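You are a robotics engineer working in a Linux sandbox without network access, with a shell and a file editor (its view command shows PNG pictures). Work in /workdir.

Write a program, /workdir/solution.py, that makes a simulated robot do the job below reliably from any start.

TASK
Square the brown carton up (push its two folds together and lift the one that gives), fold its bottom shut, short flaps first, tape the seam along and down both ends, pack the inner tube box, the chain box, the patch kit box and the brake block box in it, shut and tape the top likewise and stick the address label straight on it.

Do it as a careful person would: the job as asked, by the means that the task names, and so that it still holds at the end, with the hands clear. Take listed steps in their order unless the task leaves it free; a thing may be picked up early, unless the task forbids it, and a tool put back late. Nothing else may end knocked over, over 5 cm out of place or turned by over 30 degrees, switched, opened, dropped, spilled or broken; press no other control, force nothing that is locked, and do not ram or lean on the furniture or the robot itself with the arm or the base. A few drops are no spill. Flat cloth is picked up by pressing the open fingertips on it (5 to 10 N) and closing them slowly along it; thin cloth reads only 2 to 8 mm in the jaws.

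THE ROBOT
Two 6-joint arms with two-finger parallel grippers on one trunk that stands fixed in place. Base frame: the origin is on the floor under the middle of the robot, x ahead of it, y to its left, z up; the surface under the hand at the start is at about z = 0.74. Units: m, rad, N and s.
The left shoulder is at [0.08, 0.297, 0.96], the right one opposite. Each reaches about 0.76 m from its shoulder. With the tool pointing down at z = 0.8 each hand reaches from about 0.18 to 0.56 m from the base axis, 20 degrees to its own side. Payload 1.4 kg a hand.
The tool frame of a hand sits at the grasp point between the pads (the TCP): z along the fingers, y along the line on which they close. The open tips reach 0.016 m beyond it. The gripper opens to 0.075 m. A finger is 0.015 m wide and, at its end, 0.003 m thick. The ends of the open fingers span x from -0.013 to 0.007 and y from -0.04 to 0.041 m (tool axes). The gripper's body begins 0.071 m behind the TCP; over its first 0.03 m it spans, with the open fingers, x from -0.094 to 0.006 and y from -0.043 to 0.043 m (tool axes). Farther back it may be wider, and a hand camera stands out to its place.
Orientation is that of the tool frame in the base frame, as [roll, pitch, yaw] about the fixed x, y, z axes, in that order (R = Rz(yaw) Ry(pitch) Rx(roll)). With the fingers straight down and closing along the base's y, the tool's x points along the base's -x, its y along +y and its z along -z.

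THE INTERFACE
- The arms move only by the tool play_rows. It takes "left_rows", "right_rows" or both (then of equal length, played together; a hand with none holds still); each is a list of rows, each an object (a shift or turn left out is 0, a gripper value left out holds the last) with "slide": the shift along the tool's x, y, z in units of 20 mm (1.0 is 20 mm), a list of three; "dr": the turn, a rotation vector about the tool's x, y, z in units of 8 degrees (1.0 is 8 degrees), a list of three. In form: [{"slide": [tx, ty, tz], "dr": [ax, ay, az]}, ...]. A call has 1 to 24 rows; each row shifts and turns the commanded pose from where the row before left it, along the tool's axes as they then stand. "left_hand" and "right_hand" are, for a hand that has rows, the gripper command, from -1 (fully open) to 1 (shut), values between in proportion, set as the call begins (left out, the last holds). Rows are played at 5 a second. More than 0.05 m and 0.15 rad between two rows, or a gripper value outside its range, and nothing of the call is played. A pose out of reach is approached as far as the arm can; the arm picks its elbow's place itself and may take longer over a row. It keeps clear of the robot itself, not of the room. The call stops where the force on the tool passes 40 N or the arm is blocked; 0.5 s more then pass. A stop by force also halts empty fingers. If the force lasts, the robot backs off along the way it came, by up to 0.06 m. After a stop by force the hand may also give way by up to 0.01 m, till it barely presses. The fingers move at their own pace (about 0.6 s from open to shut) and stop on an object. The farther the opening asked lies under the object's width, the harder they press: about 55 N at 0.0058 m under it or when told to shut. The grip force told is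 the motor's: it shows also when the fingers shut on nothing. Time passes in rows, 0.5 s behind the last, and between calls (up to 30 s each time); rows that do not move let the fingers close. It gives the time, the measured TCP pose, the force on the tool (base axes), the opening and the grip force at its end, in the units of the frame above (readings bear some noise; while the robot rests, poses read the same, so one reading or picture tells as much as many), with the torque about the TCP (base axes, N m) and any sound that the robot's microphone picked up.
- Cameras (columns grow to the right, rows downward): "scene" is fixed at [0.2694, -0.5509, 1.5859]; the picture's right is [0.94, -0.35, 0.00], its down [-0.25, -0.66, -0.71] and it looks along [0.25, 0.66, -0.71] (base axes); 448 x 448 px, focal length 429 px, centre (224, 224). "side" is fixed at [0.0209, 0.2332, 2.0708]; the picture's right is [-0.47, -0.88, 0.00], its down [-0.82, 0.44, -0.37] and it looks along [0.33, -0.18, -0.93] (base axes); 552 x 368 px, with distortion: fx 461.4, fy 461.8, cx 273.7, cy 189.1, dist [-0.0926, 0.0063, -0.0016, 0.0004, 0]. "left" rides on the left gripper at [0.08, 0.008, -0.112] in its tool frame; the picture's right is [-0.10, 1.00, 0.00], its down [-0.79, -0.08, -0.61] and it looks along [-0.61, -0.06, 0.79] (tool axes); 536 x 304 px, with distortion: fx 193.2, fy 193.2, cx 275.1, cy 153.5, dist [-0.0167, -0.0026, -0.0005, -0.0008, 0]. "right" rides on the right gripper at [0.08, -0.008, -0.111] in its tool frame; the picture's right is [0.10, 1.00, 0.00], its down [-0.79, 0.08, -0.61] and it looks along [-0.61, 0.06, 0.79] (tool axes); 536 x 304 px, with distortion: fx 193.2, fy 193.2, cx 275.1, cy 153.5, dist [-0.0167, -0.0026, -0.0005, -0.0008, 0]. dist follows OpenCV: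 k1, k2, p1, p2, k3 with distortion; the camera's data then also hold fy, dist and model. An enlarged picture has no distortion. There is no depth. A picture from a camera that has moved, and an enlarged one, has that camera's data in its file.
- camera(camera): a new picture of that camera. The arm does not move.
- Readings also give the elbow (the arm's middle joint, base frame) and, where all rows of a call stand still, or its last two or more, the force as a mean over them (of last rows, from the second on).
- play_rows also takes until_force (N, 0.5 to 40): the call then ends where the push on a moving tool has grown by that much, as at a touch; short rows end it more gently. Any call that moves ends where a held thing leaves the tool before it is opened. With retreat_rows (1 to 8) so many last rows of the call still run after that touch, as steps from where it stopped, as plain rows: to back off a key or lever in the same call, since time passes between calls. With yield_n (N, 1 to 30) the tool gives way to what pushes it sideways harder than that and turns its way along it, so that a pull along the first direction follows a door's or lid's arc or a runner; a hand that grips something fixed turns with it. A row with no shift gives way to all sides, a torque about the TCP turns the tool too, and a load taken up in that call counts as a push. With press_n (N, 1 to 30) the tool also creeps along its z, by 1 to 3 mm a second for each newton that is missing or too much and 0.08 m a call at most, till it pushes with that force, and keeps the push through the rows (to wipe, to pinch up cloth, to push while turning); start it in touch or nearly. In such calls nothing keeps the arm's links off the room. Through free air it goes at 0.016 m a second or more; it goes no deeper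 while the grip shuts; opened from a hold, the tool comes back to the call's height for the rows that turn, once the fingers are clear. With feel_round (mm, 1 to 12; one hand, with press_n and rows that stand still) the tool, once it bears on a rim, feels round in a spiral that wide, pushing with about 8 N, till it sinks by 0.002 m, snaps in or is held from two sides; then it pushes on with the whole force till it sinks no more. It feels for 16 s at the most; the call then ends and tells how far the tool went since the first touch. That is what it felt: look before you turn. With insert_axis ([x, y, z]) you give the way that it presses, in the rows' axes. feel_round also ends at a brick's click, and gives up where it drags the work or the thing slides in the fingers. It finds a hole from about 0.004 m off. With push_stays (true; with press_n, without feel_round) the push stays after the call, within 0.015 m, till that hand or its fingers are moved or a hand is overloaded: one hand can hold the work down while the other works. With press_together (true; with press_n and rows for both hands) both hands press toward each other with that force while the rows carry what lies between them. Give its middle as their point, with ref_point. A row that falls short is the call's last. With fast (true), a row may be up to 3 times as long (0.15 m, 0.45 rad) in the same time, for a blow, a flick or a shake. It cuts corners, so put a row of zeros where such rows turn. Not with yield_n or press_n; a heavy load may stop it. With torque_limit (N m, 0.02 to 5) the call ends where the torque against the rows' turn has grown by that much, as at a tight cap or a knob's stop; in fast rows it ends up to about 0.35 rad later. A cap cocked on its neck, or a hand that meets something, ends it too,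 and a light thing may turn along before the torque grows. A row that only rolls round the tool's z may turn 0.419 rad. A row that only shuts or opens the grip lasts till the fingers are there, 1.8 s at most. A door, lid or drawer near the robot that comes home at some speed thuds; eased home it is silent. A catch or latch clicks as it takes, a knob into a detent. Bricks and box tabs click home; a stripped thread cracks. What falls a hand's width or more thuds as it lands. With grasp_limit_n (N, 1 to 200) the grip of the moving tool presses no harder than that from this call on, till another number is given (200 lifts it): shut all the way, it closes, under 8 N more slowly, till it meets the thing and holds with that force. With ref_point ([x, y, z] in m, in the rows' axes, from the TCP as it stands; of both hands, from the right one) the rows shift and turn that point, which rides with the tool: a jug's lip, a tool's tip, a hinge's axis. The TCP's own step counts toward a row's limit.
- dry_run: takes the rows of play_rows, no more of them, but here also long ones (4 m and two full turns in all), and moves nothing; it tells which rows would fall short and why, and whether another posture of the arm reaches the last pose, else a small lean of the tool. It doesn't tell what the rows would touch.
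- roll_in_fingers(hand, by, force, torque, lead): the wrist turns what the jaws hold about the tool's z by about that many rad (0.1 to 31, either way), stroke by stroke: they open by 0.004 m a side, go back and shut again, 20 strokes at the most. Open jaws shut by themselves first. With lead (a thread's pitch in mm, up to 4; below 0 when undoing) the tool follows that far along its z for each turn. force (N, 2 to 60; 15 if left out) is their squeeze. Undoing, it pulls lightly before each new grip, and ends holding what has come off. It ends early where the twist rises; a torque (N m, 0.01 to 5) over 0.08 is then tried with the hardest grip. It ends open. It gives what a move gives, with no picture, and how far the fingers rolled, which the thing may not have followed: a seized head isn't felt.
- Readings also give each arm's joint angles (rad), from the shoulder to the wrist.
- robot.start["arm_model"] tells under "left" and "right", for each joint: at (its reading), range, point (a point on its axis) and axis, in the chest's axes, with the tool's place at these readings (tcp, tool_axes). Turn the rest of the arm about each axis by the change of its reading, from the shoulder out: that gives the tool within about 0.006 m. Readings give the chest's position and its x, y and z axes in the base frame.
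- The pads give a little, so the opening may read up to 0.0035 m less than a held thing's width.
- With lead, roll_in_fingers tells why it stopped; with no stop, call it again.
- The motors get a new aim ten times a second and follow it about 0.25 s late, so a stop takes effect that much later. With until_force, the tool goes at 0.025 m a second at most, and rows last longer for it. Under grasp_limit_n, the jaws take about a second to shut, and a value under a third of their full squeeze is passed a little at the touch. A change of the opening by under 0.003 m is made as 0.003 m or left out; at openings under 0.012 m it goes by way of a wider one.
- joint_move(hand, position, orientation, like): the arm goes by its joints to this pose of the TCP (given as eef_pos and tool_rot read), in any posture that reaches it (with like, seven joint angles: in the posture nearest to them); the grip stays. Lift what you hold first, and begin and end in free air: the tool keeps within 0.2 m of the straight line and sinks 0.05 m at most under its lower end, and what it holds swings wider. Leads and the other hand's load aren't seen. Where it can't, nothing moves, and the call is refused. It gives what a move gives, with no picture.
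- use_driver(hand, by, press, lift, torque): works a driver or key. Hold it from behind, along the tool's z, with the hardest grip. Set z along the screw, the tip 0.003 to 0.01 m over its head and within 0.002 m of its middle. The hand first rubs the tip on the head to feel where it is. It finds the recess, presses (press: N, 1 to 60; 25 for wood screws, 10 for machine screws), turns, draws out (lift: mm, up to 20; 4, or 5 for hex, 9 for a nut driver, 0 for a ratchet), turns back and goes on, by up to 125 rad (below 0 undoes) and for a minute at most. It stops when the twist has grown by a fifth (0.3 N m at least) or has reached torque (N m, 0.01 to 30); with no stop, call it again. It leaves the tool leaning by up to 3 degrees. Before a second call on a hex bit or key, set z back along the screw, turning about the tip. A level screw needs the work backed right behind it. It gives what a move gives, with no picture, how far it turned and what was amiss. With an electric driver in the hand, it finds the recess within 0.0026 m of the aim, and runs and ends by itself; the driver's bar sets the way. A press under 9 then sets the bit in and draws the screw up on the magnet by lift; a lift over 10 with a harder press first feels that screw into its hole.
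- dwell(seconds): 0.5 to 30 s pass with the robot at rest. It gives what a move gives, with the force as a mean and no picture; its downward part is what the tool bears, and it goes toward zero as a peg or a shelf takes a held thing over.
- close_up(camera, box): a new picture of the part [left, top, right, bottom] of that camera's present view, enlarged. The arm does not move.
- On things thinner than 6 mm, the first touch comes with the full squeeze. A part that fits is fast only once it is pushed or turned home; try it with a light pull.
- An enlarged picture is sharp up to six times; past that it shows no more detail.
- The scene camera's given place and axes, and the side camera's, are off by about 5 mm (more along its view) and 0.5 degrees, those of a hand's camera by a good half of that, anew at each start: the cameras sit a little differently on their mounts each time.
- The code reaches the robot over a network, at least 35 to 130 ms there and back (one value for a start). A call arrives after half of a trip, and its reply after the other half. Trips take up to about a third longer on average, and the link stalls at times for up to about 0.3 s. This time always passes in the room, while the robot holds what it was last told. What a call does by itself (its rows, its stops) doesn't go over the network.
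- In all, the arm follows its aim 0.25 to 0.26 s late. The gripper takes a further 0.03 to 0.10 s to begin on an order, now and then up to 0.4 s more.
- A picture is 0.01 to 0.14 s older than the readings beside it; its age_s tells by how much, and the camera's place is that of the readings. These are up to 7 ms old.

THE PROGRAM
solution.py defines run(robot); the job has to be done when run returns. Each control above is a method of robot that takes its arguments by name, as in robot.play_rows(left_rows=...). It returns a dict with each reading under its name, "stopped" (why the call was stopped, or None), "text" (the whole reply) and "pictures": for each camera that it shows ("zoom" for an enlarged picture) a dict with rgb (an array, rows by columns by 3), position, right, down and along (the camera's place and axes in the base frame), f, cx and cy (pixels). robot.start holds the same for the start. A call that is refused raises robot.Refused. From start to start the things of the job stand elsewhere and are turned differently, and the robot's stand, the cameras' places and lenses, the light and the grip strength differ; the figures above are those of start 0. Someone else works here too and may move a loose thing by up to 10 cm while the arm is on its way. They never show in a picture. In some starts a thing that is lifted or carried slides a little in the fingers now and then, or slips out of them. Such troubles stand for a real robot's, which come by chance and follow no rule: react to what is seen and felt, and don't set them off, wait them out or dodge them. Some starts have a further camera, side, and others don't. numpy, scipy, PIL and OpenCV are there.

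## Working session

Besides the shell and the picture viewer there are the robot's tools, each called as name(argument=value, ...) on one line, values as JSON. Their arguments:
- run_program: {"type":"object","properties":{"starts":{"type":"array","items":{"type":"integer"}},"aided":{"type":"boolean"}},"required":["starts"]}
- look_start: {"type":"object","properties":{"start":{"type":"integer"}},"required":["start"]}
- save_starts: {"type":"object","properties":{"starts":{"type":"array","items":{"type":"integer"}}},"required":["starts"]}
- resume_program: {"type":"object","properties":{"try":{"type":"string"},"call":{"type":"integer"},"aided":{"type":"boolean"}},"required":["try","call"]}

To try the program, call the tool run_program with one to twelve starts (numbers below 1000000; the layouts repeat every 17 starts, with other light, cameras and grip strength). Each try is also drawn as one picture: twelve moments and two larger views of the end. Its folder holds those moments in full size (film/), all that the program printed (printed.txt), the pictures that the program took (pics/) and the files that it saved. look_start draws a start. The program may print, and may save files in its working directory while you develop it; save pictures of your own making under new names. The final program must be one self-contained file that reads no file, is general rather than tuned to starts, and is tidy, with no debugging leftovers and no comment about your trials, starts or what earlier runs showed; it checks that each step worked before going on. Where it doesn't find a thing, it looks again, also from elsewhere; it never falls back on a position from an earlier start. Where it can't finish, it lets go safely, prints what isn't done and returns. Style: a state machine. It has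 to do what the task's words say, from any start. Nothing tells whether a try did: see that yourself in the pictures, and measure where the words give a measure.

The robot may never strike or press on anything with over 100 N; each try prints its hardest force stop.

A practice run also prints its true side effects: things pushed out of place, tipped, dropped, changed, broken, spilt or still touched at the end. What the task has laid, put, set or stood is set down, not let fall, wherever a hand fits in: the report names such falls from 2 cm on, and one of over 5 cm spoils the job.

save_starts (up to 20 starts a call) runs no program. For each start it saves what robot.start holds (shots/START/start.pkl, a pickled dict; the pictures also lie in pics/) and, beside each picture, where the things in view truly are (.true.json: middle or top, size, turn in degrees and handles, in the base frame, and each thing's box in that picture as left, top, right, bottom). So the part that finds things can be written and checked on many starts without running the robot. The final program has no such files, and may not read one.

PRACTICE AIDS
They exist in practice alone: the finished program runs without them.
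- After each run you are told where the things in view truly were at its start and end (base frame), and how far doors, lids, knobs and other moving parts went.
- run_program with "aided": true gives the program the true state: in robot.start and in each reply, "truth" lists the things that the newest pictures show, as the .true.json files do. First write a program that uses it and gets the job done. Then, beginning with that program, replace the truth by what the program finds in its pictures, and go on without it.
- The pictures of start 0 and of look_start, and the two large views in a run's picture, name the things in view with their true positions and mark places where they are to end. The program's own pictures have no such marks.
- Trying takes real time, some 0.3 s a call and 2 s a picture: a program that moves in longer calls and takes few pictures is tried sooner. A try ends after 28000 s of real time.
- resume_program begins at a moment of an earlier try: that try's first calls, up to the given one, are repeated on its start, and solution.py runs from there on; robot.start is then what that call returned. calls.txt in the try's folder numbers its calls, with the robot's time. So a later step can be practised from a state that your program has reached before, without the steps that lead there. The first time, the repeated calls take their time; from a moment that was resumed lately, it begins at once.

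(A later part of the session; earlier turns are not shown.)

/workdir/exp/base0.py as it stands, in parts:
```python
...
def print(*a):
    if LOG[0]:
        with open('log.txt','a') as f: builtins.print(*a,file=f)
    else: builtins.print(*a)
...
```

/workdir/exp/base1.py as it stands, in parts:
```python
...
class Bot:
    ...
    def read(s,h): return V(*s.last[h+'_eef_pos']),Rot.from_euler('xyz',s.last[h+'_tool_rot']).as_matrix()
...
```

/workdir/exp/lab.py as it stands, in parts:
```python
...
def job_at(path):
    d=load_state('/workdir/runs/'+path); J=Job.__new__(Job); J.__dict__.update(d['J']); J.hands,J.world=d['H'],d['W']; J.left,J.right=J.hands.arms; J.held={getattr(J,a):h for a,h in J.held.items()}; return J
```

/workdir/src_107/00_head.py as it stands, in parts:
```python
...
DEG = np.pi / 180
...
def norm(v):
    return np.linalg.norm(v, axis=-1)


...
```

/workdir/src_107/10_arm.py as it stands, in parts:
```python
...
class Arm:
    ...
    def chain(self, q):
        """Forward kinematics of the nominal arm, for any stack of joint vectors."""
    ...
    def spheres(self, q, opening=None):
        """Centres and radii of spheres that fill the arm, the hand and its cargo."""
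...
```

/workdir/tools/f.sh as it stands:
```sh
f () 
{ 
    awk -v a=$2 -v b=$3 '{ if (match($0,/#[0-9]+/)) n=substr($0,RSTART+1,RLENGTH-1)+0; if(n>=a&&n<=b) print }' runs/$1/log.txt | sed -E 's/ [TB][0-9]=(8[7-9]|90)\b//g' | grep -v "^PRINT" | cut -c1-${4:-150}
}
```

```bash
cd /workdir; cat src/55_eyes.py
```

```text
# ---------------------------------------------------------------- finding things

def alone(block):
    return [block]


def gun_reds(gun):
    """The gun's handle, and its hub as a twelve-sided disc."""
    hub = [Block(ROLL + 0.025 * UP, turn(UP, angle), vec(0.0345, 0.0092, 0.0002)) for angle in range(0, 180, 30)]
    return [moved(part, ORIGIN, gun) for part in hub + [Block(HANDLE, LEVEL, HANDLE_HALF - vec(0.002, 0.0005, 0.001))]]


def box_look(**colours):
    return Look(alone, evidence(white=0, plaster=0, dark=0, **colours), printed=True)


LOOKS = {'carton': Look(Carton.blocks, evidence(card=1, tape=1, dark=0, white=0, red=0, orange=0, yellow=0, green=0, blue=0), True),
         'gun': Look(gun_reds, evidence(red=1, dark=0, white=0, tape=0, orange=0)),
         'sign': Look(alone, evidence(white=1, dark=0, plaster=0, card=0, tape=0)),
         'feeder': Look(alone, evidence(dark=1, white=0)),
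         'label': Look(alone, evidence(white=1, plaster=0, dark=-0.5)),
         'table': Look(alone, evidence(**{**dict.fromkeys(PALETTE, 0), 'wood': 1, 'plaster': -1, 'white': -1})),
         'inner tube box': box_look(blue=1),
         'chain box': box_look(yellow=1, tape=0, card=-0.3),
         'patch kit box': box_look(green=1),
         'brake block box': box_look(orange=1, tape=0.8, red=0, card=0)}

# How freely a thing shifts (m) and turns (degrees) in a fit, and how far it is sought.
ON_TABLE = vec(0.02, 0.02, 0, 0, 0, 8)
GUN_IN_HAND, BOX_IN_HAND = vec(0.005, 0.002, 0.005, 1, 5, 2), vec(0.004, 0.002, 0.004, 0.5, 1, 0.5)
NEARBY, TUMBLED, ANYWHERE = vec(0.13, 0.13, 50), vec(0.13, 0.13, 180), vec(0.33, 0.65, 180)
WORKSPACE = vec(0.42, -0.05, TABLE)
TAPE_GAIN = 0.12    # how much warmer in colour tape is than card, at least
# The spots on the end walls and the seam where tape is looked for, in the lid's frame, and which way each faces.
TAPE_SPOTS = np.array([(along, 0, 0.002) for along in np.linspace(-0.103, 0.103, 21)]
                      + [(side * 0.115, 0, -depth) for side in (-1, 1) for depth in (0.01, 0.02, 0.03, 0.04)])
TAPE_FACES = np.array([UP if z > 0 else np.sign(x) * AHEAD for x, _, z in TAPE_SPOTS])
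HALVES = {'feeder': FEEDER_HALF, 'gun': GUN_HALF, **{name: slot.half for name, slot in SLOTS.items()}}


class Sighting(namedtuple('Sighting', 'thing support doubt')):
    """A pose of a thing, and how much of the pictures speaks for it and against it, in whole views of it."""

    def worth(self):
        return self.support - 2 * self.doubt

    def trusted(self):
        return self.support > 0.25 and self.doubt < 0.6 * self.support


def nudged(thing, x):
    """A thing shifted and turned by six numbers; for the carton, nine more bend its corner and its flaps."""
    centre, axes = thing.centre + x[:3], rotation(x[3:6] * DEG) @ thing.axes
    if isinstance(thing, Block):
        return thing._replace(centre=centre, axes=axes)
    corner, *bends = np.r_[x[6:], np.zeros(9)]
    carton = thing.changed(centre, axes, thing.corner + corner)
    return (carton if carton.upper_end() else carton.resting()).changed(
        flaps={key: min(angle + bend, 90 if key[0] in LONG_SIDES else 130) for (key, angle), bend in zip(thing.flaps.items(), bends)})


def scan(look, guess, pictures, reach):
    """The pose, within a reach of the guess, that puts most of a thing on pixels of its colour."""
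    random = np.random.default_rng(0)
    blocks = look.parts(guess)
    areas = vec(*[np.sort(block.half)[1:].prod() for block in blocks])
    points = np.array([blocks[i].centre - guess.centre + blocks[i].axes @ (blocks[i].half * np.sin(random.uniform(-1.3, 1.3, 3)))
                       for i in random.choice(len(blocks), 90, p=areas / areas.sum())])
    moves = random.uniform(-1, 1, (6000, 3)) * reach
    for strictness, step in ((0, 1), (0.5, 0.6), (1, 0.3), (2, 0.15), (2, 0)):
        places = guess.centre + moves[:, None] * vec(1, 1, 0) + points @ turn(UP, -moves[:, 2])
        seen = (picture.evidence_at(places) for picture in pictures)
        votes = sum(np.where(part > 0, part, strictness * part).sum(1) for part in seen)
        moves = np.repeat(moves[np.argsort(-votes)[:30]], 40, 0)
        moves += random.normal(0, step, moves.shape) * np.minimum(reach, (0.012, 0.012, 15))
    return nudged(guess, vec(*moves[0, :2], 0, 0, 0, moves[0, 2]))


def appraise(look, thing, pictures, point):
    votes = sum(picture.agreement(look.parts(thing), point) for picture in pictures)
    return Sighting(thing, *votes / max(4 * np.sort(block.half)[1:].prod() for block in look.parts(thing)))


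def locate(look, guesses, pictures, others, spread, reach):
    """The best sighting of a thing in some pictures: near one of the guesses, or else within reach of them."""
    def refined(guess):
        reaches = (0.022, 0.012, 0.007, 0.004) if look.creased else (0.012, 0.008, 0.005, 0.003)
        x = fit(lambda x: look.parts(nudged(guess, x)), spread, pictures, reaches, look.creased)
        return appraise(look, nudged(guess, x), pictures, guesses[0].centre)

    for picture in pictures:
        picture.attend(look, others)
    near = max(map(refined, guesses), key=Sighting.worth)
    if near.support > 0.5 and near.doubt < 0.02 * near.support:
        return near
    return max([near] + [refined(scan(look, guess, pictures, reach)) for guess in guesses], key=Sighting.worth)


def flat_carton_in(pictures):
    flat = Carton(WORKSPACE, axes_from(AHEAD, LEFT), 2).resting()
    return locate(LOOKS['carton'], [flat], pictures, TRUNK, ON_TABLE, vec(0.25, 0.35, 60)).thing


def play_of(carton):
    """How far the carton's pose, corner and flaps are likely to be from what is expected."""
    if carton.corner < 45:
        return np.r_[ON_TABLE, 6, np.full(8, 0.5)]
    covered = {end: min(carton.flaps[side, end] for side in LONG_SIDES) > 80 for end in (TOP, BOTTOM)}
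    return np.r_[ON_TABLE, 1 if max(carton.flaps.values()) > 80 else 6,
                 [0 if covered[end] and side in SHORT_SIDES or carton.wall(side).axes[2, 0] < -0.95
                  else 12 if end == carton.upper_end() else 4 for side, end in carton.flaps]]


def locate_carton(guesses, pictures, others, reach):
    look, spread = LOOKS['carton'], play_of(guesses[0])
    sighting = locate(look, guesses, pictures, others, spread, reach)
    if sighting.doubt > 0.1 * sighting.support and guesses[0].is_loose() and guesses[0].corner > 45:
        askew = [nudged(guesses[0], np.r_[np.zeros(6), change]) for change in (-30, 25)]
        sighting = max(sighting, locate(look, askew, pictures, others, spread, reach), key=Sighting.worth)
    if sighting.thing.is_shut(58):
        # Tape and print pass for the edge of a raised flap, so only the outline can tell that a flap is up.
        shut = appraise(look, sighting.thing.bent(range(4), 90), pictures, guesses[0].centre)
        if shut.worth() > sighting.worth() - 0.02 * len(pictures) * guesses[0].is_shut():
            return shut
    return sighting


def slid(hold, x):
    return hold._replace(point=hold.point + hold.axes @ x[:3], axes=hold.axes @ rotation(x[3:] * DEG))


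def pose_held(arm, hold, thing):
    return moved(ORIGIN._replace(half=thing.half), Block(*hold[:3]), Block(*arm.measured(hold.at)[:3]))


class Eyes:
    """Takes the pictures, and keeps the world up to date with them."""

    def __init__(self, hands, world):
        self.hands, self.world = hands, world
        data = hands.robot.start['pictures']
        self.cameras = {None: Camera('scene', data['scene']), **{arm: Camera(arm.name, data[arm.name], arm) for arm in hands.arms}}
        self.first = {arm: Picture(camera, data[camera.name], hands) for arm, camera in self.cameras.items()}
        self.learn_tints(self.first.values())
        self.surveyed = False

    def learn_tints(self, pictures):
        for camera in self.cameras.values():
            camera.tint = tint_of(np.vstack([picture.colours[::4, ::4].reshape(-1, 3)
                                             for picture in pictures if picture.camera is camera]))
        for picture in pictures:
            picture.shares = None

    def shoot(self, arm=None):
        camera = self.cameras[arm]
        return Picture(camera, self.hands.robot.camera(camera=camera.name)['pictures'][camera.name], self.hands)

    def close_up(self, point, radius):
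        """An enlarged picture by the scene camera of what lies round a point."""
        whole = self.first[None]
        pixel, depth = whole.project(point)
        half = min(radius * whole.focal[0] / depth, whole.size.min() / 2)
        pixel = np.clip(pixel, half, whole.size - half)
        reply = self.hands.robot.close_up(camera='scene', box=np.r_[pixel - half, pixel + half].astype(int).tolist())
        return Picture(self.cameras[None], reply['pictures']['zoom'], self.hands)

    def viewpoints(self, arm, point, blocks, count, direction=-UP):
        """Aims from which a hand's camera looks at a point, as unlike each other as can be."""
        lens = self.cameras[arm].mount
        index, across, distance = grid(np.arange(len(ATTITUDES)), (-0.45, 0, 0.45), (0.25, 0.33))
        sight = unit(np.outer(across, AHEAD) + vec(0, -0.3, 1)) @ lens.axes.T
        aims = Aim(point, ATTITUDES[index], lens.centre + distance[:, None] * sight)
        aims = pick(aims, dot(aims.axes, sight[:, None]) @ unit(direction) > 0.72)
        blocks = [block._replace(margin=block.margin + 0.01) for block in blocks]
        q, cost = posture_costs(arm, Stage(aims, blocks, 0, self.hands.spheres_of_other(arm)))
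        cost += np.maximum(0.27 - arm.chain(q).position[:, 0], 0) * 50
        q, chosen = q[cost < min(cost.min() + 0.5, TIGHT)], [arm.solve(arm.aim)]
        for _ in range(min(count, len(q))):
            chosen.append(q[np.argmax(np.min([norm((q - other) * LEVERS) for other in chosen], 0))])
        for i in range(1, len(chosen)):
            chosen[i:] = sorted(chosen[i:], key=lambda other: np.abs(other - chosen[i - 1]).max())
        return [arm.aim_of(q) for q in chosen[1:]]

    def calibrate(self, carton, pictures):
        """Find how the arms and cameras are off, from pictures of a carton that lay still; give its pose."""
        def model(x):
            for arm, part in zip(self.hands.arms, x[6:24].reshape(2, 9)):
                taught = arm.joints(vec(0.35, 0.2 * arm.side, 0.85), DOWN)
                arm.offset, arm.shift = part[:6], part[6:] + arm.chain(taught).position - arm.chain(taught + part[:6]).position
            for camera, part in zip(self.cameras.values(), x[24:].reshape(3, 6)):
                camera.error = part
            for picture in pictures:
                picture.place()
            return nudged(carton, x[:6]).blocks()

        arm_spread = np.r_[vec(0.8, 0.6, 0.7, 3, 2, 3) * DEG, 0.004, 0.004, 0.004]
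        scene_spread, hand_spread = np.r_[0.006, 0.006, 0.01, [0.5 * DEG] * 3], np.r_[0.003, 0.003, 0.006, [0.3 * DEG] * 3]
        spread = np.r_[ON_TABLE, arm_spread, arm_spread, scene_spread, hand_spread, hand_spread]
        x = fit(model, spread, pictures, (0.06, 0.045, 0.03, 0.02, 0.012, 0.007, 0.004, 0.003), False)
        model(x)
        for arm in self.hands.arms:
            arm.aim = arm.aim_of(arm.true_joints(arm.wanted - arm.trim))
        return nudged(carton, x[:6])

    def survey(self):
        """Look at the flat carton from many sides, to learn both where things are and how the arms are off."""
        pictures = list(self.first.values())
        for arm in self.hands.arms:
            self.hands.travel(arm, arm.raised(), [block for block in UNSEEN if clearance(*arm.spheres(arm.read), [block]) > 0])
        self.take_in(pictures + self.look_round((2 * flat_carton_in(pictures).centre + WORKSPACE) / 3, UNSEEN, 8))

    def take_in(self, pictures):
        """Calibrate, and find everything; twice over, since things hide each other."""
        things = self.world.things
        self.learn_tints(pictures)
        things['carton'] = self.calibrate(flat_carton_in(pictures), pictures)
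        self.find_table(pictures)
        sign = Block(vec(self.world.table_edge + 0.52, things['carton'].centre[1], TABLE + 0.131), turn(LEFT, 35), SIGN_HALF)
        things['sign'] = self.sight('sign', [sign], pictures, vec(0.07, 0.2, 20)).thing
        for name, half in HALVES.items():
            things[name] = self.sight(name, [Block(WORKSPACE + half[2] * UP, LEVEL, half)], pictures, ANYWHERE).thing
        for name in ('carton', *HALVES):
            self.seek(name, [things[name]], pictures)
        feeder = things['feeder'].centre
        label = self.seek('label', [Block(vec(*feeder[:2], LABEL_HEIGHT), LEVEL, LABEL_HALF)], pictures, vec(0.05, 0.05, 180))
        if (feeder - label.centre) @ label.axes[:, 0] < 0:
            things['label'] = label._replace(axes=turn(UP, 180) @ label.axes)
        self.surveyed = True

    def find_table(self, pictures):
        """Find the table's front edge, and the walls and shelves at its ends, in a map of where wood shows."""
        xs, ys = np.arange(-0.1, 1.2, 0.005), np.arange(-1.1, 0.9, 0.005)
        points = np.stack(np.broadcast_arrays(xs[:, None], ys, TABLE), -1)
        for picture in pictures:
            picture.attend(LOOKS['table'], self.world.carton.blocks() + TRUNK)
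        seen = np.array([picture.evidence_at(points) for picture in pictures])
        wood = seen.sum(0) / (np.abs(seen).sum(0) + 1)
        sums = cv2.matchTemplate(np.float32(wood), np.ones(np.rint(TABLE_SIZE / 0.005).astype(int), np.float32), cv2.TM_CCORR)
        front, right = np.unravel_index(sums.argmax(), sums.shape)
        self.world.table_edge = xs[front]
        self.world.walls = [Block(vec(0, ys[right] + beyond, 1), LEVEL, vec(1.5, 0.1, 1), margin)
                            for beyond, margin in ((-0.1, 0), (TABLE_SIZE[1] + 0.1, 0.04))]

    def look_round(self, point, blocks, count):
        """Pictures of what lies round a point, from several places by each hand that is free; it ends raised."""
        hands, pictures = self.hands, []
        hands.travel(hands.right, hands.right.raised(), blocks)
        for arm in [arm for arm in hands.arms if not arm.aim.force.any()]:
            for i, aim in enumerate(self.viewpoints(arm, point, blocks, count)):
                hands.travel(arm, aim, blocks, rest=1)
                pictures += [self.shoot(arm)] + [self.close_up(point, 0.3) for _ in range(i % 4 == 0)]
            hands.travel(arm, arm.raised(), blocks)
        return pictures + [self.shoot()]

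    def glance(self, point, radius):
        """Pictures of what lies round a point, by the cameras that have it in view from where they are."""
        pictures = [self.close_up(point, radius)]
        for arm in self.hands.arms:
            lens = moved(self.cameras[arm].mount, ORIGIN, Block(*arm.measured()[:3]))
            x, y, z = (point - lens.centre) @ lens.axes
            if max(abs(x) - 1.4 * z, abs(y) - 0.8 * z) < radius / 3:
                pictures.append(self.shoot(arm))
        return pictures

    def sight(self, name, guesses, pictures, reach=NEARBY):
        others = self.world.all_but(name, *['carton'] * (name == 'label'))
        if name == 'carton':
            return locate_carton(guesses, pictures, others, reach)
        return locate(LOOKS[name], guesses, pictures, others, ON_TABLE, reach)

    def find(self, name, *expected):
        """Find a thing where it is expected or was last seen, or near there, without moving."""
        guesses = expected or [self.world.things[name]]
        sighting = self.sight(name, guesses, self.glance(guesses[0].centre, 0.28 if name in ('carton', 'gun') else 0.17))
        if not sighting.trusted():
            raise Trouble(f'the {name} is not to be seen')
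        self.world.things[name] = sighting.thing
        return sighting.thing

    def find_held(self, arm, name, hold, thing):
        """A hold as the pictures show it: the thing may have shifted and turned between the pads."""
        def parts(guess):
            return LOOKS[name].parts(pose_held(arm, guess, thing))

        def refined(guess):
            found = slid(guess, fit(lambda x: parts(slid(guess, x)), spread, pictures, (0.012, 0.008, 0.005, 0.003), False))
            return Sighting(found, *sum(picture.agreement(parts(found), centre) for picture in pictures))

        spread, angles = (GUN_IN_HAND, (0, -26, -13, 13, 26)) if name == 'gun' else (BOX_IN_HAND, (0,))
        centre = pose_held(arm, hold, thing).centre
        pictures = [self.shoot(arm)] if name == 'gun' else self.glance(centre, 2 * thing.half[0])
        for picture in pictures:
            picture.attend(LOOKS[name], self.world.all_but())
        near, *turned = (refined(slid(hold, vec(0, 0, 0, 0, angle, 0))) for angle in angles)
        return max([near._replace(support=1.05 * near.support)] + turned, key=Sighting.worth).thing

    def tape_gains(self, picture):
        """By how much the spots that are to be taped are warmer in colour than the card beside them."""
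        lid = self.world.carton.lid()
        points = lid.centre + (TAPE_SPOTS[:, None] + np.outer((-0.05, -0.008, 0.008, 0.05), LEFT)) @ lid.axes.T
        facing = dot(unit(picture.pose.centre - points), (TAPE_FACES @ lid.axes.T)[:, None])
        picture.attend(LOOKS['carton'], self.world.clutter())
        pixels, depth = picture.project(points)
        warmth = picture.sample(picture.colours[..., 0], pixels) - picture.camera.tint[0]
        warmth = np.where(picture.shows(pixels, depth) & (facing > 0.25), np.maximum(warmth, -0.15), np.nan)
        return np.nan_to_num(warmth[:, 1:3].min(1) - np.fmax(warmth[:, 0], warmth[:, 3]))

    def tape_shows(self):
        """At which of its spots tape is to be seen; the hands look where need be, clear of flaps that may have risen."""
        hands, carton = self.hands, self.world.carton
        blocks = self.world.everything() + sprung_back(carton).blocks()
        shows = self.tape_gains(self.close_up(carton.centre, 0.2)) > TAPE_GAIN
        for arm in hands.arms:
            out = arm.side * carton.along()
            for aim in self.viewpoints(arm, carton.centre + LENGTH / 2 * out, blocks, 3, -out - 0.7 * UP):
                if not shows.all():
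                    hands.travel(arm, aim, blocks, rest=1)
                    shows |= self.tape_gains(self.shoot(arm)) > TAPE_GAIN
            hands.travel(arm, arm.raised(), blocks)
        return shows

    def seek(self, name, guesses, pictures, reach=NEARBY):
        """Find a thing in these pictures; failing that, look from above where it was, then all over the table."""
        sighting = self.sight(name, guesses, pictures, reach)
        for point in (guesses[0].centre, WORKSPACE + 0.3 * LEFT, WORKSPACE - 0.3 * LEFT):
            if not sighting.trusted():
                pictures = self.look_round(point, self.world.everything(), 2)
                sighting = self.sight(name, [nudged(guess, np.r_[(point - guess.centre)[:2], np.zeros(4)]) for guess in guesses],
                                      pictures, reach + vec(0.12, 0.12, 0))
        if not sighting.trusted():
            raise Trouble(f'the {name} is nowhere to be found')
        self.world.things[name] = sighting.thing
        return sighting.thing
```

```bash
cd /workdir; cat exp/lab.py; cat exp/drive.py; cat exp/aid.py; source tools/f.sh; f 107_start107 296 316 200
```

```text
exec(open('/workdir/exp/replay.py').read())
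mock_eyes(); MOCK=True
def world_of(n):
    os.environ['LAY']=str(n); r=Rb(); r.start=pickle.load(open('/workdir/shots/%d/start.pkl'%(n%17),'rb')); H=Hands(r); W=World(); E=Eyes.__new__(Eyes); E.hands,E.world=H,W; H.travel=lambda *a:0; E.survey(); return H,W
def standing(W,x=.395,y=-.08,u=86,shut=True):
    c=Carton(ZERO,np.eye(3),90,{(s,e):90*(e<0 or shut) for s in range(4) for e in(1,-1)}).resting().at(vec(x,y),u); W.things['carton']=c; return c
exec(open('/workdir/exp/why.py').read()); log=print
def job_at(path):
    d=load_state('/workdir/runs/'+path); J=Job.__new__(Job); J.__dict__.update(d['J']); J.hands,J.world=d['H'],d['W']; J.left,J.right=J.hands.arms; J.held={getattr(J,a):h for a,h in J.held.items()}; return J
def save_job(J,state):
    if MOCK: return
    r=J.hands.robot; J.hands.robot=None; keep={k:v for k,v in J.__dict__.items() if k not in('rises','hands','left','right','world','eyes')}; keep['held']={a.name:h for a,h in J.held.items()}
    pickle.dump(plain(dict(n=r.n,truth=r.truth,state=state,H=J.hands,W=J.world,E=eyes_state(J.eyes),J=keep)),open('state%d.pkl'%r.n,'wb')); J.hands.robot=r
def make_job(robot,path=None):
    mock_eyes() if MOCK else watch_eyes()
    if not path: return Job(Spy(robot)),'survey'
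    d=load_state(path); J=Job.__new__(Job); J.__dict__.update({'rises':cycle(FOLD_RISES),'seam':None,'track':0,'gun_ready':d['W'].things.get('gun'),'doubts':[],'passes':Counter(),**d['J']}); J.hands,J.world=d['H'],d['W']; J.left,J.right=J.hands.arms; J.held={getattr(J,a):h for a,h in J.held.items()}
    J.hands.sounds=''; J.hands.robot=r=Spy(robot,d['n']); r.truth={**d['truth'],**r.truth}; J.eyes=eyes_from(d['E'],J.hands,J.world); J.eyes.rg=np.random.default_rng(0)
    if d['state']=='tape' and not J.seam: J.seam=J.left.aim
    return J,d['state']
def drive(robot,path=None,until=None,count=199,state=None,hybrid=False,troubles=6,trace=False):
    global HYBRID; HYBRID=hybrid
    J,st=make_job(robot,path); state=getattr(J,state or st); visits=Counter(); left=[troubles]; roll=Job.roll; feel=Hands.feel_ahead
    if trace: trace_moves(J,trace)
    def _roll(s,places,*a):
        r=roll(s,places,*a)
        if MOCK: return vec(places[-1][0]+.012*(places[-1][3]==2.5),0,places[-1][1])
        log('   roll #%d'%s.hands.robot.n,np.round(places[-1],3),(r*1e3).round()); return r
    def _feel(s,*a):
        if MOCK: return .016
        r=feel(s,*a); log('   felt %.1f'%(r*1e3)); return r
    Job.roll=_roll; Hands.feel_ahead=_feel; init=Trouble.__init__
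    def _print(text):
        log('PRINT',text); MOCK or builtins.print(text[:150]); e=sys.exc_info()[1]
        if not isinstance(e,Trouble): return
        log('TROUBLE',e,'#%d'%J.hands.robot.n,[f.name+':%d'%f.lineno for f in traceback.extract_tb(e.__traceback__)[1:]]); left[0]-=1
        if 'posture' in str(e): log(*[w[:200] for w in WHY[-2:]],sep='\n')
        elif not MOCK: log(*[astr(J.hands,a) for a in J.hands.arms],sep='\n')
    globals()['print']=_print
    while state and count and left[0]>=0:
        key=state,len(J.taped),len(J.unpacked); visits[key]+=1
        if visits[key]>TRIES: state=J.finish
        log('=== #%d %s t=%.0f cpu=%.0f'%(J.hands.robot.n,state.__name__,J.hands.reply['time_s'],time.process_time()),cstr(J.world.carton) if MOCK and J.world.things else ''); count-=1; WHY.clear()
        try: state=J.attempt(state)
        except Exception:
            log(traceback.format_exc()); raise
        save_job(J,state and state.__name__)
        if state and state.__name__==until: break
    log('=== end #%d'%J.hands.robot.n)
    return J

def trace_moves(J,name):
    move=Hands.move
    def _move(H,paths,step=.025,grip=None,rest=0,**o):
        if sys._getframe(1).f_code.co_name in('travel','settle','grip') or not paths: return move(H,paths,step,grip,rest,**o)
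        paths={a:p if isinstance(p,list) else [p] for a,p in paths.items()}
        for i in range(max(map(len,paths.values()))):
            move(H,{a:p[min(i,len(p)-1)] for a,p in paths.items()},step,grip,rest,**o); J.eyes.close_up(J.world.carton.centre,.25); c=true_thing(H.robot.now,'carton',J.world.carton)
            log(' >%d'%H.robot.n,cstr(c),'tilt %.1f'%(c.axes[2,0]/DEG),'' if c.upper_end() else flat_frame(c).centre[:2],*['\n        '+astr(H,a) for a in paths if a.aim.force.any()])
    Hands.move=_move
# ---- dev: mock eyes, and logging of the real ones against the truth
import json,os,sys
HYBRID=False; RECS=[]
TRUE_NAME={'gun':'red tape gun','label':'address label','feeder':'label feeder','sign':'carton leaflet'}
def mock_eyes():
    def survey(s):
        H,W=s.hands,s.world; n=int(os.environ.get('LAY',14)); L=json.load(open('/workdir/exp/layouts.json'))[str(n%17)]; rg=s.rg=np.random.default_rng(n); T=W.things
        for a in H.arms:
            a.offset=rg.normal(0,1,6)*vec(.8,.5,.6,3,1.6,3)*DEG; q=a.joints(vec(.4,.2*a.side,.85),DOWN); a.shift=ZERO; a.shift=a.chain(q).position-a.chain(q+a.offset).position; H.restart(a)
        x,y,u=L['carton']; c=Carton(ZERO,turn(UP,u+90)@np.array([[0,0,1.],[1,0,0],[0,1,0]]),2).resting(); s.surveyed=T['carton']=c.changed(c.centre+vec(x,y,TABLE)-flat_frame(c).centre)
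        T['gun']=Block(vec(*L['gun'][:2],.769),turn(UP,L['gun'][2]),GUN_HALF)
        for n,b in zip(SLOTS,L['boxes']): T[n]=Block(vec(*b[:2],TABLE+SLOTS[n].half[2]),turn(UP,b[2]),SLOTS[n].half)
        T['label']=Block(vec(*L['label'][:2],.815),turn(UP,L['label'][2]+90),LABEL_HALF); T['feeder']=moved(Block(vec(0.026, 0, -0.039),LEVEL,FEEDER_HALF),ORIGIN,T['label'])
        W.table_edge=L['edge']; a,b,m=L['sign']; A=turn(UP,-np.arcsin((a-b)/.42)/DEG)@turn(LEFT,35)
        T['sign']=Block(vec((a+b)/2,m,TABLE)+.16*A[:,2],A,SIGN_HALF); W.walls=[Block(vec(.4,y+.61,1),LEVEL,vec(1,.1,1),.03),Block(vec(.4,y-.79,1),LEVEL,vec(1,.1,1))]
        for a in H.arms: H.travel(a,a.raised(),W.everything())
    def find(s,name,*e):
        s.world.things[name]=t=e[0] if e else s.world.things[name]; who=sys._getframe(1).f_code.co_name
        if who=='approach' and s.rg.random()<float(os.environ.get('PUSH',0)) and name not in('label','gun') and sys._getframe(2).f_code.co_name not in('pinch','tape'):
            for _ in range(50):
                u=nudged(t,np.r_[heading(s.rg.uniform(0,360))*s.rg.uniform(.04,.1),0,0,s.rg.uniform(-30,30)])
                if s.world.has_room_for(u) if name=='carton' else u.centre[0]>s.world.table_edge+.05 and clearance(corners_of(u),0,s.world.all_but(name))>.01:
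                    s.world.things[name]=t=u; log('   pushed',name,u.centre,round(bearing(u.axes[:,0])),sys._getframe(2).f_code.co_name); break
        return t
    Eyes.survey=survey; Eyes.find=find; Eyes.find_held=lambda s,arm,name,hold,thing:hold; Eyes.shoot=Eyes.close_up=lambda *a:None; Eyes.glance=lambda *a:[]
    Eyes.sight=lambda s,name,g,*a:Sighting(g[0],1*(name!='label'),0); Eyes.tape_shows=lambda *a:np.ones(len(TAPE_SPOTS),bool); Hands.listen=lambda s:'rip'
    def width(H,a):
        f=sys._getframe(1)
        while f and f.f_code.co_name not in('take_gun','pinch','take_box','let_go'): f=f.f_back
        n=f and f.f_code.co_name
        return {'take_gun':.022,'pinch':.0026}.get(n) or (2*f.f_locals['half'][1] if n=='take_box' else .04 if len(a.cargo) else a.opening)
    Hands.width=width
def true_thing(T,name,old):
    t=_true_thing(T,name,old); return t and nudged(t,np.r_[COMMON,0,0,0]) if name!='carton' else t and t.changed(t.centre+COMMON)
COMMON=np.zeros(3)
def _true_thing(T,name,old):
    if name=='carton': return true_carton(T,old) if any('brown carton' in k for k in T) else None
    t=T.get(TRUE_NAME.get(name,name))
    return t and old._replace(centre=vec(*t['centre']),axes=turn(UP,t['yaw']+90*(name=='label')))
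def errors(name,a,b):
    "text and size of the error of a against the true b"
    per={'gun':360,'feeder':90}.get(name,180); d=(a.centre-b.centre)*1e3; u=wrap(bearing(a.axes[:,0])-bearing(b.axes[:,0]),per); txt='%+.0f %+.0f %+.0f yaw%+.1f'%(*d,u); size=norm(d)+abs(u)*1.5
    if name=='carton':
        f=[(k,a.flaps[k]-b.flaps[k]) for k in a.flaps]; txt+=' th%+.0f '%(a.corner-b.corner)+' '.join('%s%d%+.0f'%('TB'[k[1]<0],k[0],e) for k,e in f if abs(e)>2.5)
        size=max(size,2*abs(a.corner-b.corner),*[abs(e)*(.3 if b.flaps[k]>80 and k[0] in SHORT_SIDES else 1) for k,e in f])
    return txt,size
def gstr(g): return ''.join('.' if v==0 else '-' if v<TAPE_GAIN else str(min(9,int(v*10))) for v in g)
def watch_eyes():
    pinit,sight,held=Picture.__init__,Eyes.sight,Eyes.find_held
    def _pinit(s,camera,data,hands):
        pinit(s,camera,data,hands); s.raw=(camera.name,hands.robot.n,{k:v for k,v in data.items() if k!='rgb'},{k:v for k,v in hands.reply.items() if k.endswith(('eef_pos','tool_rot','gripper_width'))})
    def record(s,kind,name,pictures,**more):
        RECS.append(plain(dict(kind=kind,name=name,n=s.hands.robot.n,pictures=[p.raw for p in pictures],world=s.world,truth=dict(s.hands.robot.now),eyes=eyes_state(s),arms=[copy(a) for a in s.hands.arms],**more)))
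        with open('finds.pkl','ab') as f: pickle.dump(RECS.pop(),f)
    def _sight(s,name,guesses,pictures,*a):
        t=time.process_time(); r=sight(s,name,guesses,pictures,*a); who=[f.name for f in traceback.extract_stack()[:-1] if f.name not in('find','approach','seek')][-1]
        if name=='sign' and s.hands.robot.now: COMMON[:2]=(s.world.carton.centre-true_carton(s.hands.robot.now,s.world.carton).centre)[:2]; log('common',COMMON*1e3,'edge %.3f wall %.3f'%(s.world.table_edge,s.world.walls[1].centre[1]-.1),*[(a.offset/DEG).round(1) for a in s.hands.arms])
        record(s,'sight',name,pictures,guesses=list(guesses),args=a,who=who); true=true_thing(s.hands.robot.now,name,guesses[0]); txt,size=errors(name,r.thing,true) if true else ('',0)
        if who!='take_in' or name!='sign' and(size>8 or not r.trusted()): log('#%d %s %s'%(s.hands.robot.n,who,name),cstr(true or r.thing) if name=='carton' else '%s %.0f'%(r.thing.centre,bearing(r.thing.axes[:,0])),'| off %.0f'%(1e3*apart(guesses[0],r.thing)),'%s %.2f/%.2f %.0fs'%(''.join(p.camera.name[0] for p in pictures[:4]),*r[1:],time.process_time()-t),txt,'<<<<%.0f'%size if size>8 else '')
        if HYBRID and true and (size>20 or not r.trusted()) and name not in('sign','label','feeder'): return Sighting(true,1,0)
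        return r
    def _held(s,arm,name,hold,thing):
        shoot,cu=s.shoot,s.close_up; P=[]; s.shoot=lambda *a:P.append(shoot(*a)) or P[-1]; s.close_up=lambda *a:P.append(cu(*a)) or P[-1]
        try: new=held(s,arm,name,hold,thing)
        finally: del s.shoot,s.close_up
        record(s,'held',name,P,arm=arm.name,hold=hold,thing=thing); t=s.hands.robot.now.get(TRUE_NAME.get(name,name)); a,b=(pose_held(arm,h,thing) for h in(hold,new))
        log('#%d held %s slid %s %s'%(s.hands.robot.n,name,((new.point-hold.point)@hold.axes*1e3).round(),(rotation_vector(hold.axes.T@new.axes)/DEG).round(1)),*(['%s tilt%+.1f |'%(errors(name,p,true_thing(s.hands.robot.now,name,p))[0],np.arccos(min(1,p.axes[2,2]))/DEG-t['tilt']) for p in(a,b)] if t else []))
        return hold if HYBRID and t and norm(a.centre-t['centre'])<norm(b.centre-t['centre'])-.002 else new
    gains=Eyes.tape_gains
    def _gains(s,p):
        g=gains(s,p); log('   gains #%d'%s.hands.robot.n,p.camera.name,gstr(g)); record(s,'tape','carton',[p]); return g
    Eyes.tape_gains=_gains
    Picture.__init__=_pinit; Eyes.sight=_sight; Eyes.find_held=_held
def eyes_state(E): return dict(cams={c.name:(c.mount,c.error,c.tint) for c in E.cameras.values()},first=E.first[None].raw,common=COMMON.copy(),surveyed=E.surveyed)
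def eyes_from(d,H,W):
    COMMON[:]=d.get('common',vec(-.006,.003,0)); E=Eyes.__new__(Eyes); E.hands,E.world,E.surveyed,E.cameras=H,W,d['surveyed'],{}
    for arm in(None,)+H.arms:
        c=E.cameras[arm]=Camera.__new__(Camera); c.arm=arm; c.name=arm.name if arm else 'scene'; c.mount,c.error,c.tint=d['cams'][c.name]
    data=d['first'][2]; E.first={None:Picture(E.cameras[None],dict(data,rgb=np.zeros((round(2*data['cy']),round(2*data['cx']),3),np.uint8)),H)}
    return E


def true_roller(T,arm,hold,carton):
    "believed and true roller in the believed/true lid frame, mm"
    g=pose_held(arm,hold,ORIGIN); t=T.get('red tape gun'); c=_true_thing(T,'carton',carton); lid=carton.lid(); b=(g.centre+g.axes@ROLLER-lid.centre)@lid.axes
    if not t or not c: return b*1e3,b*np.nan
    h=g.axes@vec(-.0945,-.017,0); e0=vec(*t['centre'])-g.centre; w=np.cross(h,vec(*t['handles'][0])-t['centre'])/(h@h); r=g.axes@ROLLER
    return b*1e3,(g.centre+e0+r+np.cross(w,r)-c.lid().centre)@c.lid().axes*1e3
#296 tape_far_end carton 0.399 -0.085 0.871 u82 z-1.00 th90 | off 2 sl 4.26/0.04 0s -2 -1 -1 yaw-0.3 th-0  
   #298 None ['heard: rip']
   roll #298 [ 0.122  0.008 25.     0.    -1.   ] [123.   2.   2.]
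   roll #299 [ 0.134 -0.015 25.     0.     0.   ] [134.   3. -20.]
   #300 None ['heard: rip']
   roll #300 [ 0.126 -0.06  31.     0.     0.   ] [130.   2. -67.]
   #302 None ['left hand out of reach, approached as far as the arm can: row 3 (row 3: the arm would meet the other arm; short by 0.011 m and 0.017 rad)']
TROUBLE a move was cut short: out of reach #304 ['tape_far_end:2393', 'stand_back:1979', 'travel:1321', 'move:1253']
l [ 0.383 -0.001  1.026] err [0 0 0] dq [ 0.  0. -0.  0.  0.  0.] F [-0.   0.   0.1] w 0.0000
r [0.441 0.197 0.992] err [0 0 0] dq [0. 0. 0. 0. 0. 0.] F [-0.   0.  -1.9] w 0.0219
=== #304 take_stock t=540 cpu=66 
   #307 None ['left hand out of reach, approached as far as the arm can: row 1 (row 1: the arm would meet the other arm; short by 0.017 m and 0.035 rad)']
TROUBLE a move was cut short: out of reach #309 ['take_stock:1910', 'let_go:2036', 'stand_back:1979', 'travel:1321', 'move:1253']
l [0.384 0.008 1.029] err [0 0 0] dq [0. 0. 0. 0. 0. 0.] F [0. 0. 0.] w 0.0000
r [0.443 0.21  1.016] err [0 0 0] dq [0. 0. 0. 0. 0. 0.] F [-0.   0.  -1.9] w 0.0219
=== #309 take_stock t=546 cpu=67 
   #311 None ['left hand out of reach, approached as far as the arm can: row 1 (row 1: the arm would meet the other arm; short by 0.024 m and 0.052 rad)']
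TROUBLE a move was cut short: out of reach #313 ['take_stock:1910', 'let_go:2036', 'stand_back:1979', 'travel:1321', 'move:1253']
l [0.385 0.009 1.03 ] err [0 0 0] dq [0. 0. 0. 0. 0. 0.] F [0. 0. 0.] w 0.0000
r [0.443 0.21  1.018] err [0 0 0] dq [0. 0. 0. 0. 0. 0.] F [-0.   0.  -1.9] w 0.0219
=== #313 take_stock t=550 cpu=67 
   #315 None ['left hand out of reach, approached as far as the arm can: row 1 (row 1: the arm would meet the other arm; short by 0.024 m and 0.052 rad)']
```

```bash
cd /workdir; export OMP_NUM_THREADS=1; cat > /tmp/a.py <<'EOF'
exec(open('/workdir/exp/lab.py').read())
for n in (304,309,313):
    J=job_at('107_start107/state%d.pkl'%n); L,R=J.left,J.right
    a,ra=L.spheres(L.read); b,rb=R.spheres(R.read); a=a-L.shift; b=b-R.shift
    G=norm(a[:,None]-b)-ra[:,None]-rb
    print(n,len(a),len(b),(L.read/DEG).round(),(R.read/DEG).round(),(L.offset/DEG).round(1),(R.offset/DEG).round(1))
    for k in np.argsort(G.ravel())[:6]:
        i,j=np.unravel_index(k,G.shape); print('  ',i-len(a),j-len(b),'%.3f'%G[i,j],a[i],ra[i],b[j],rb[j])
    print(L.chain(L.read).axes, R.chain(R.read).joint_points)
EOF
python3 /tmp/a.py; source tools/f.sh; f 107_start107 313 345 200 | head -40; grep -l "meet the other arm" runs/*/log.txt
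```

```text
304 49 58 [-41.  27.  61.  75.  10. -75.] [ 66.  66.  58. -45. -63. -67.] [ 0.4  0.4 -0.3 -2.2 -0.   1. ] [ 1.   0.6 -0.6 -2.5 -0.6 -1.6]
   -12 -4 0.037 [ 0.28  -0.043  1.118] 0.019 [0.193 0.004 1.12 ] 0.044
   -12 -5 0.053 [ 0.28  -0.043  1.118] 0.019 [0.209 0.042 1.086] 0.044
   -15 -4 0.059 [ 0.299 -0.03   1.12 ] 0.009 [0.193 0.004 1.12 ] 0.044
   -48 -19 0.061 [0.4   0.017 1.034] 0.005 [0.433 0.072 0.966] 0.027
   -12 -3 0.063 [ 0.28  -0.043  1.118] 0.019 [ 0.164 -0.061  1.069] 0.046
   -37 -19 0.064 [0.403 0.012 1.035] 0.005 [0.433 0.072 0.966] 0.027
[[-0.771 -0.546  0.326]
 [-0.592  0.804 -0.052]
 [-0.234 -0.234 -0.944]] [[ 0.06  -0.3    0.96 ]
 [ 0.068 -0.282  0.96 ]
 [ 0.164 -0.061  1.069]
 [ 0.259  0.157  0.985]
 [ 0.288  0.223  0.999]
 [ 0.288  0.223  0.999]]
309 49 58 [-40.  26.  62.  76.  10. -74.] [ 67.  68.  47. -37. -64. -67.] [ 0.4  0.4 -0.3 -2.2 -0.   1. ] [ 1.   0.6 -0.6 -2.5 -0.6 -1.6]
   -12 -4 0.035 [ 0.28  -0.034  1.122] 0.019 [0.19  0.002 1.118] 0.044
   -12 -5 0.048 [ 0.28  -0.034  1.122] 0.019 [0.208 0.045 1.091] 0.044
   -48 -19 0.053 [0.4   0.026 1.037] 0.005 [0.435 0.086 0.989] 0.027
   -37 -19 0.056 [0.403 0.021 1.039] 0.005 [0.435 0.086 0.989] 0.027
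   -45 -19 0.056 [0.409 0.04  1.061] 0.006 [0.435 0.086 0.989] 0.027
   -15 -4 0.059 [ 0.299 -0.021  1.123] 0.009 [0.19  0.002 1.118] 0.044
[[-0.776 -0.541  0.326]
 [-0.584  0.81  -0.047]
 [-0.239 -0.227 -0.944]] [[ 0.06  -0.3    0.96 ]
 [ 0.068 -0.282  0.96 ]
 [ 0.165 -0.056  1.057]
 [ 0.262  0.171  1.008]
 [ 0.291  0.238  1.024]
 [ 0.291  0.238  1.024]]
313 49 58 [-40.  26.  61.  76.  10. -74.] [ 67.  68.  46. -37. -64. -66.] [ 0.4  0.4 -0.3 -2.2 -0.   1. ] [ 1.   0.6 -0.6 -2.5 -0.6 -1.6]
   -12 -4 0.036 [ 0.282 -0.034  1.123] 0.019 [0.19  0.002 1.119] 0.044
   -12 -5 0.049 [ 0.282 -0.034  1.123] 0.019 [0.208 0.044 1.092] 0.044
   -48 -19 0.053 [0.401 0.026 1.038] 0.005 [0.434 0.086 0.988] 0.027
   -37 -19 0.056 [0.405 0.021 1.04 ] 0.005 [0.434 0.086 0.988] 0.027
   -45 -19 0.057 [0.411 0.04  1.062] 0.006 [0.434 0.086 0.988] 0.027
   -46 -19 0.060 [0.394 0.033 1.057] 0.009 [0.434 0.086 0.988] 0.027
[[-0.773 -0.543  0.327]
 [-0.587  0.808 -0.047]
 [-0.239 -0.229 -0.944]] [[ 0.06  -0.3    0.96 ]
 [ 0.068 -0.282  0.96 ]
 [ 0.165 -0.056  1.057]
 [ 0.262  0.172  1.01 ]
 [ 0.291  0.238  1.026]
 [ 0.291  0.238  1.026]]
TROUBLE a move was cut short: out of reach #313 ['take_stock:1910', 'let_go:2036', 'stand_back:1979', 'travel:1321', 'move:1253']
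l [0.385 0.009 1.03 ] err [0 0 0] dq [0. 0. 0. 0. 0. 0.] F [0. 0. 0.] w 0.0000
r [0.443 0.21  1.018] err [0 0 0] dq [0. 0. 0. 0. 0. 0.] F [-0.   0.  -1.9] w 0.0219
=== #313 take_stock t=550 cpu=67 
   #315 None ['left hand out of reach, approached as far as the arm can: row 1 (row 1: the arm would meet the other arm; short by 0.024 m and 0.052 rad)']
TROUBLE a move was cut short: out of reach #317 ['take_stock:1910', 'let_go:2036', 'stand_back:1979', 'travel:1321', 'move:1253']
l [0.384 0.01  1.029] err [0 0 0] dq [0. 0. 0. 0. 0. 0.] F [0. 0. 0.] w 0.0000
r [0.444 0.209 1.023] err [0 0 0] dq [0. 0. 0. 0. 0. 0.] F [-0.   0.  -1.9] w 0.0219
=== #317 take_stock t=554 cpu=67 
   #320 None ['heard: snap']
#324 held gun slid [ 3.  0. -4.] [ 0.1  1.9 -0.3] +9 -2 +7 yaw+0.2 tilt-1.6 | +5 -3 +2 yaw-0.1 tilt+0.2 |
   felt 14.5
#343 put_down gun [ 0.388 -0.557  0.769] 21 | off 7 sr 0.51/0.00 0s +2 -2 +0 yaw+1.2 
runs/023_start14/log.txt
runs/044_start14/log.txt
runs/073_start14/log.txt
runs/074_start14/log.txt
runs/076_start14/log.txt
runs/077_start14/log.txt
runs/094_start100/log.txt
runs/104_start106/log.txt
runs/107_start107/log.txt
```

```bash
cd /workdir; for r in 023_start14 044_start14 073_start14 074_start14 076_start14 077_start14 094_start100 104_start106; do echo $r; grep -A3 "meet the other arm" runs/$r/log.txt | cut -c1-210 | head -5; done; ls runs/107_start107 | head -60; grep -n "^ *30[0-4]" runs/107_start107/calls.txt | cut -c1-300
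```

```text
023_start14
   #99 None ['left hand out of reach, approached as far as the arm can: row 6 (row 6: the arm would meet the other arm; short by 0.026 m and 0.0 rad)']
#99 held110 C [0.322, -0.171, 0.742] 14.0 0 Bf=0.8 Tf=0.8 Wb=147.2 Wl=32.8 Wr=32.8
   #100 None ['the left forearm leant on something, up to 9 N']
#100 rel C [0.322, -0.171, 0.742] 14.0 0 Bf=0.8 Tf=0.8 Wb=147.2 Wl=32.8
044_start14
   #1 None ['left hand out of reach, approached as far as the arm can: row 16 (row 16: the arm would meet the other arm; short by 0.026 m and 0.035 rad)']
073_start14
   #104 None ['left hand out of reach, approached as far as the arm can: row 3 (row 3: the arm would meet the other arm; short by 0.003 m and 0.017 rad)']
074_start14
   #115 None ['right hand out of reach, approached as far as the arm can: row 4 (row 4: the arm would meet the other arm; short by 0.005 m and 0.017 rad)', 'heard: rip']
TROUBLE
a move was cut short: out of reach
#115
076_start14
   #112 None ['right hand out of reach, approached as far as the arm can: row 3 (row 3: the arm would meet the other arm; short by 0.006 m and 0.017 rad)']
TROUBLE
a move was cut short: out of reach
#112
077_start14
   #6 None ['left hand out of reach, approached as far as the arm can: row 8 (row 8: the arm would meet the other arm; short by 0.011 m and 0.07 rad)']
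094_start100
   #411 None ['right hand out of reach, approached as far as the arm can: row 17 (row 17: the arm would meet the other arm; short by 0.004 m and 0.017 rad)']
   #412 refused it found no way there; nothing moved
   #413 refused it found no way there; nothing moved
TROUBLE a move was cut short: out of reach #413 ['tape:2151', 'move:1152']
104_start106
   #1037 None ['right hand out of reach, approached as far as the arm can: row 3 (row 3: the arm would meet the other arm; short by 0.007 m and 0.0 rad)']
   #1041 None ['heard: snap']
#1045 held gun slid [-1.  1.  3.] [ 0.5 -5.8  3.9] +11 -1 +7 yaw-1.6 tilt-4.0 | +7 +3 +16 yaw+2.5 tilt-1.8 |
   #1051 stopped in row 1 (right hand): the force on the tool passed its limit at 40 N (the readings are from after the stop); the commanded pose is now the measured one []
calls.txt
film
film.png
finds.pkl
kept
kept_film
log.txt
pics
printed.txt
solution.py
state127.pkl
state145.pkl
state162.pkl
state180.pkl
state204.pkl
state237.pkl
state253.pkl
state284.pkl
state304.pkl
state309.pkl
state313.pkl
state317.pkl
state362.pkl
state371.pkl
state387.pkl
state404.pkl
state444.pkl
state477.pkl
state48.pkl
state520.pkl
state566.pkl
state600.pkl
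state642.pkl
state666.pkl
state696.pkl
state710.pkl
state74.pkl
state743.pkl
state788.pkl
state800.pkl
state832.pkl
state855.pkl
state875.pkl
state898.pkl
state900.pkl
300:300 534.6 s play_rows
301:301 536.6 s play_rows
302:302 538.3 s play_rows
303:303 539.1 s joint_move
304:304 540.0 s joint_move
```

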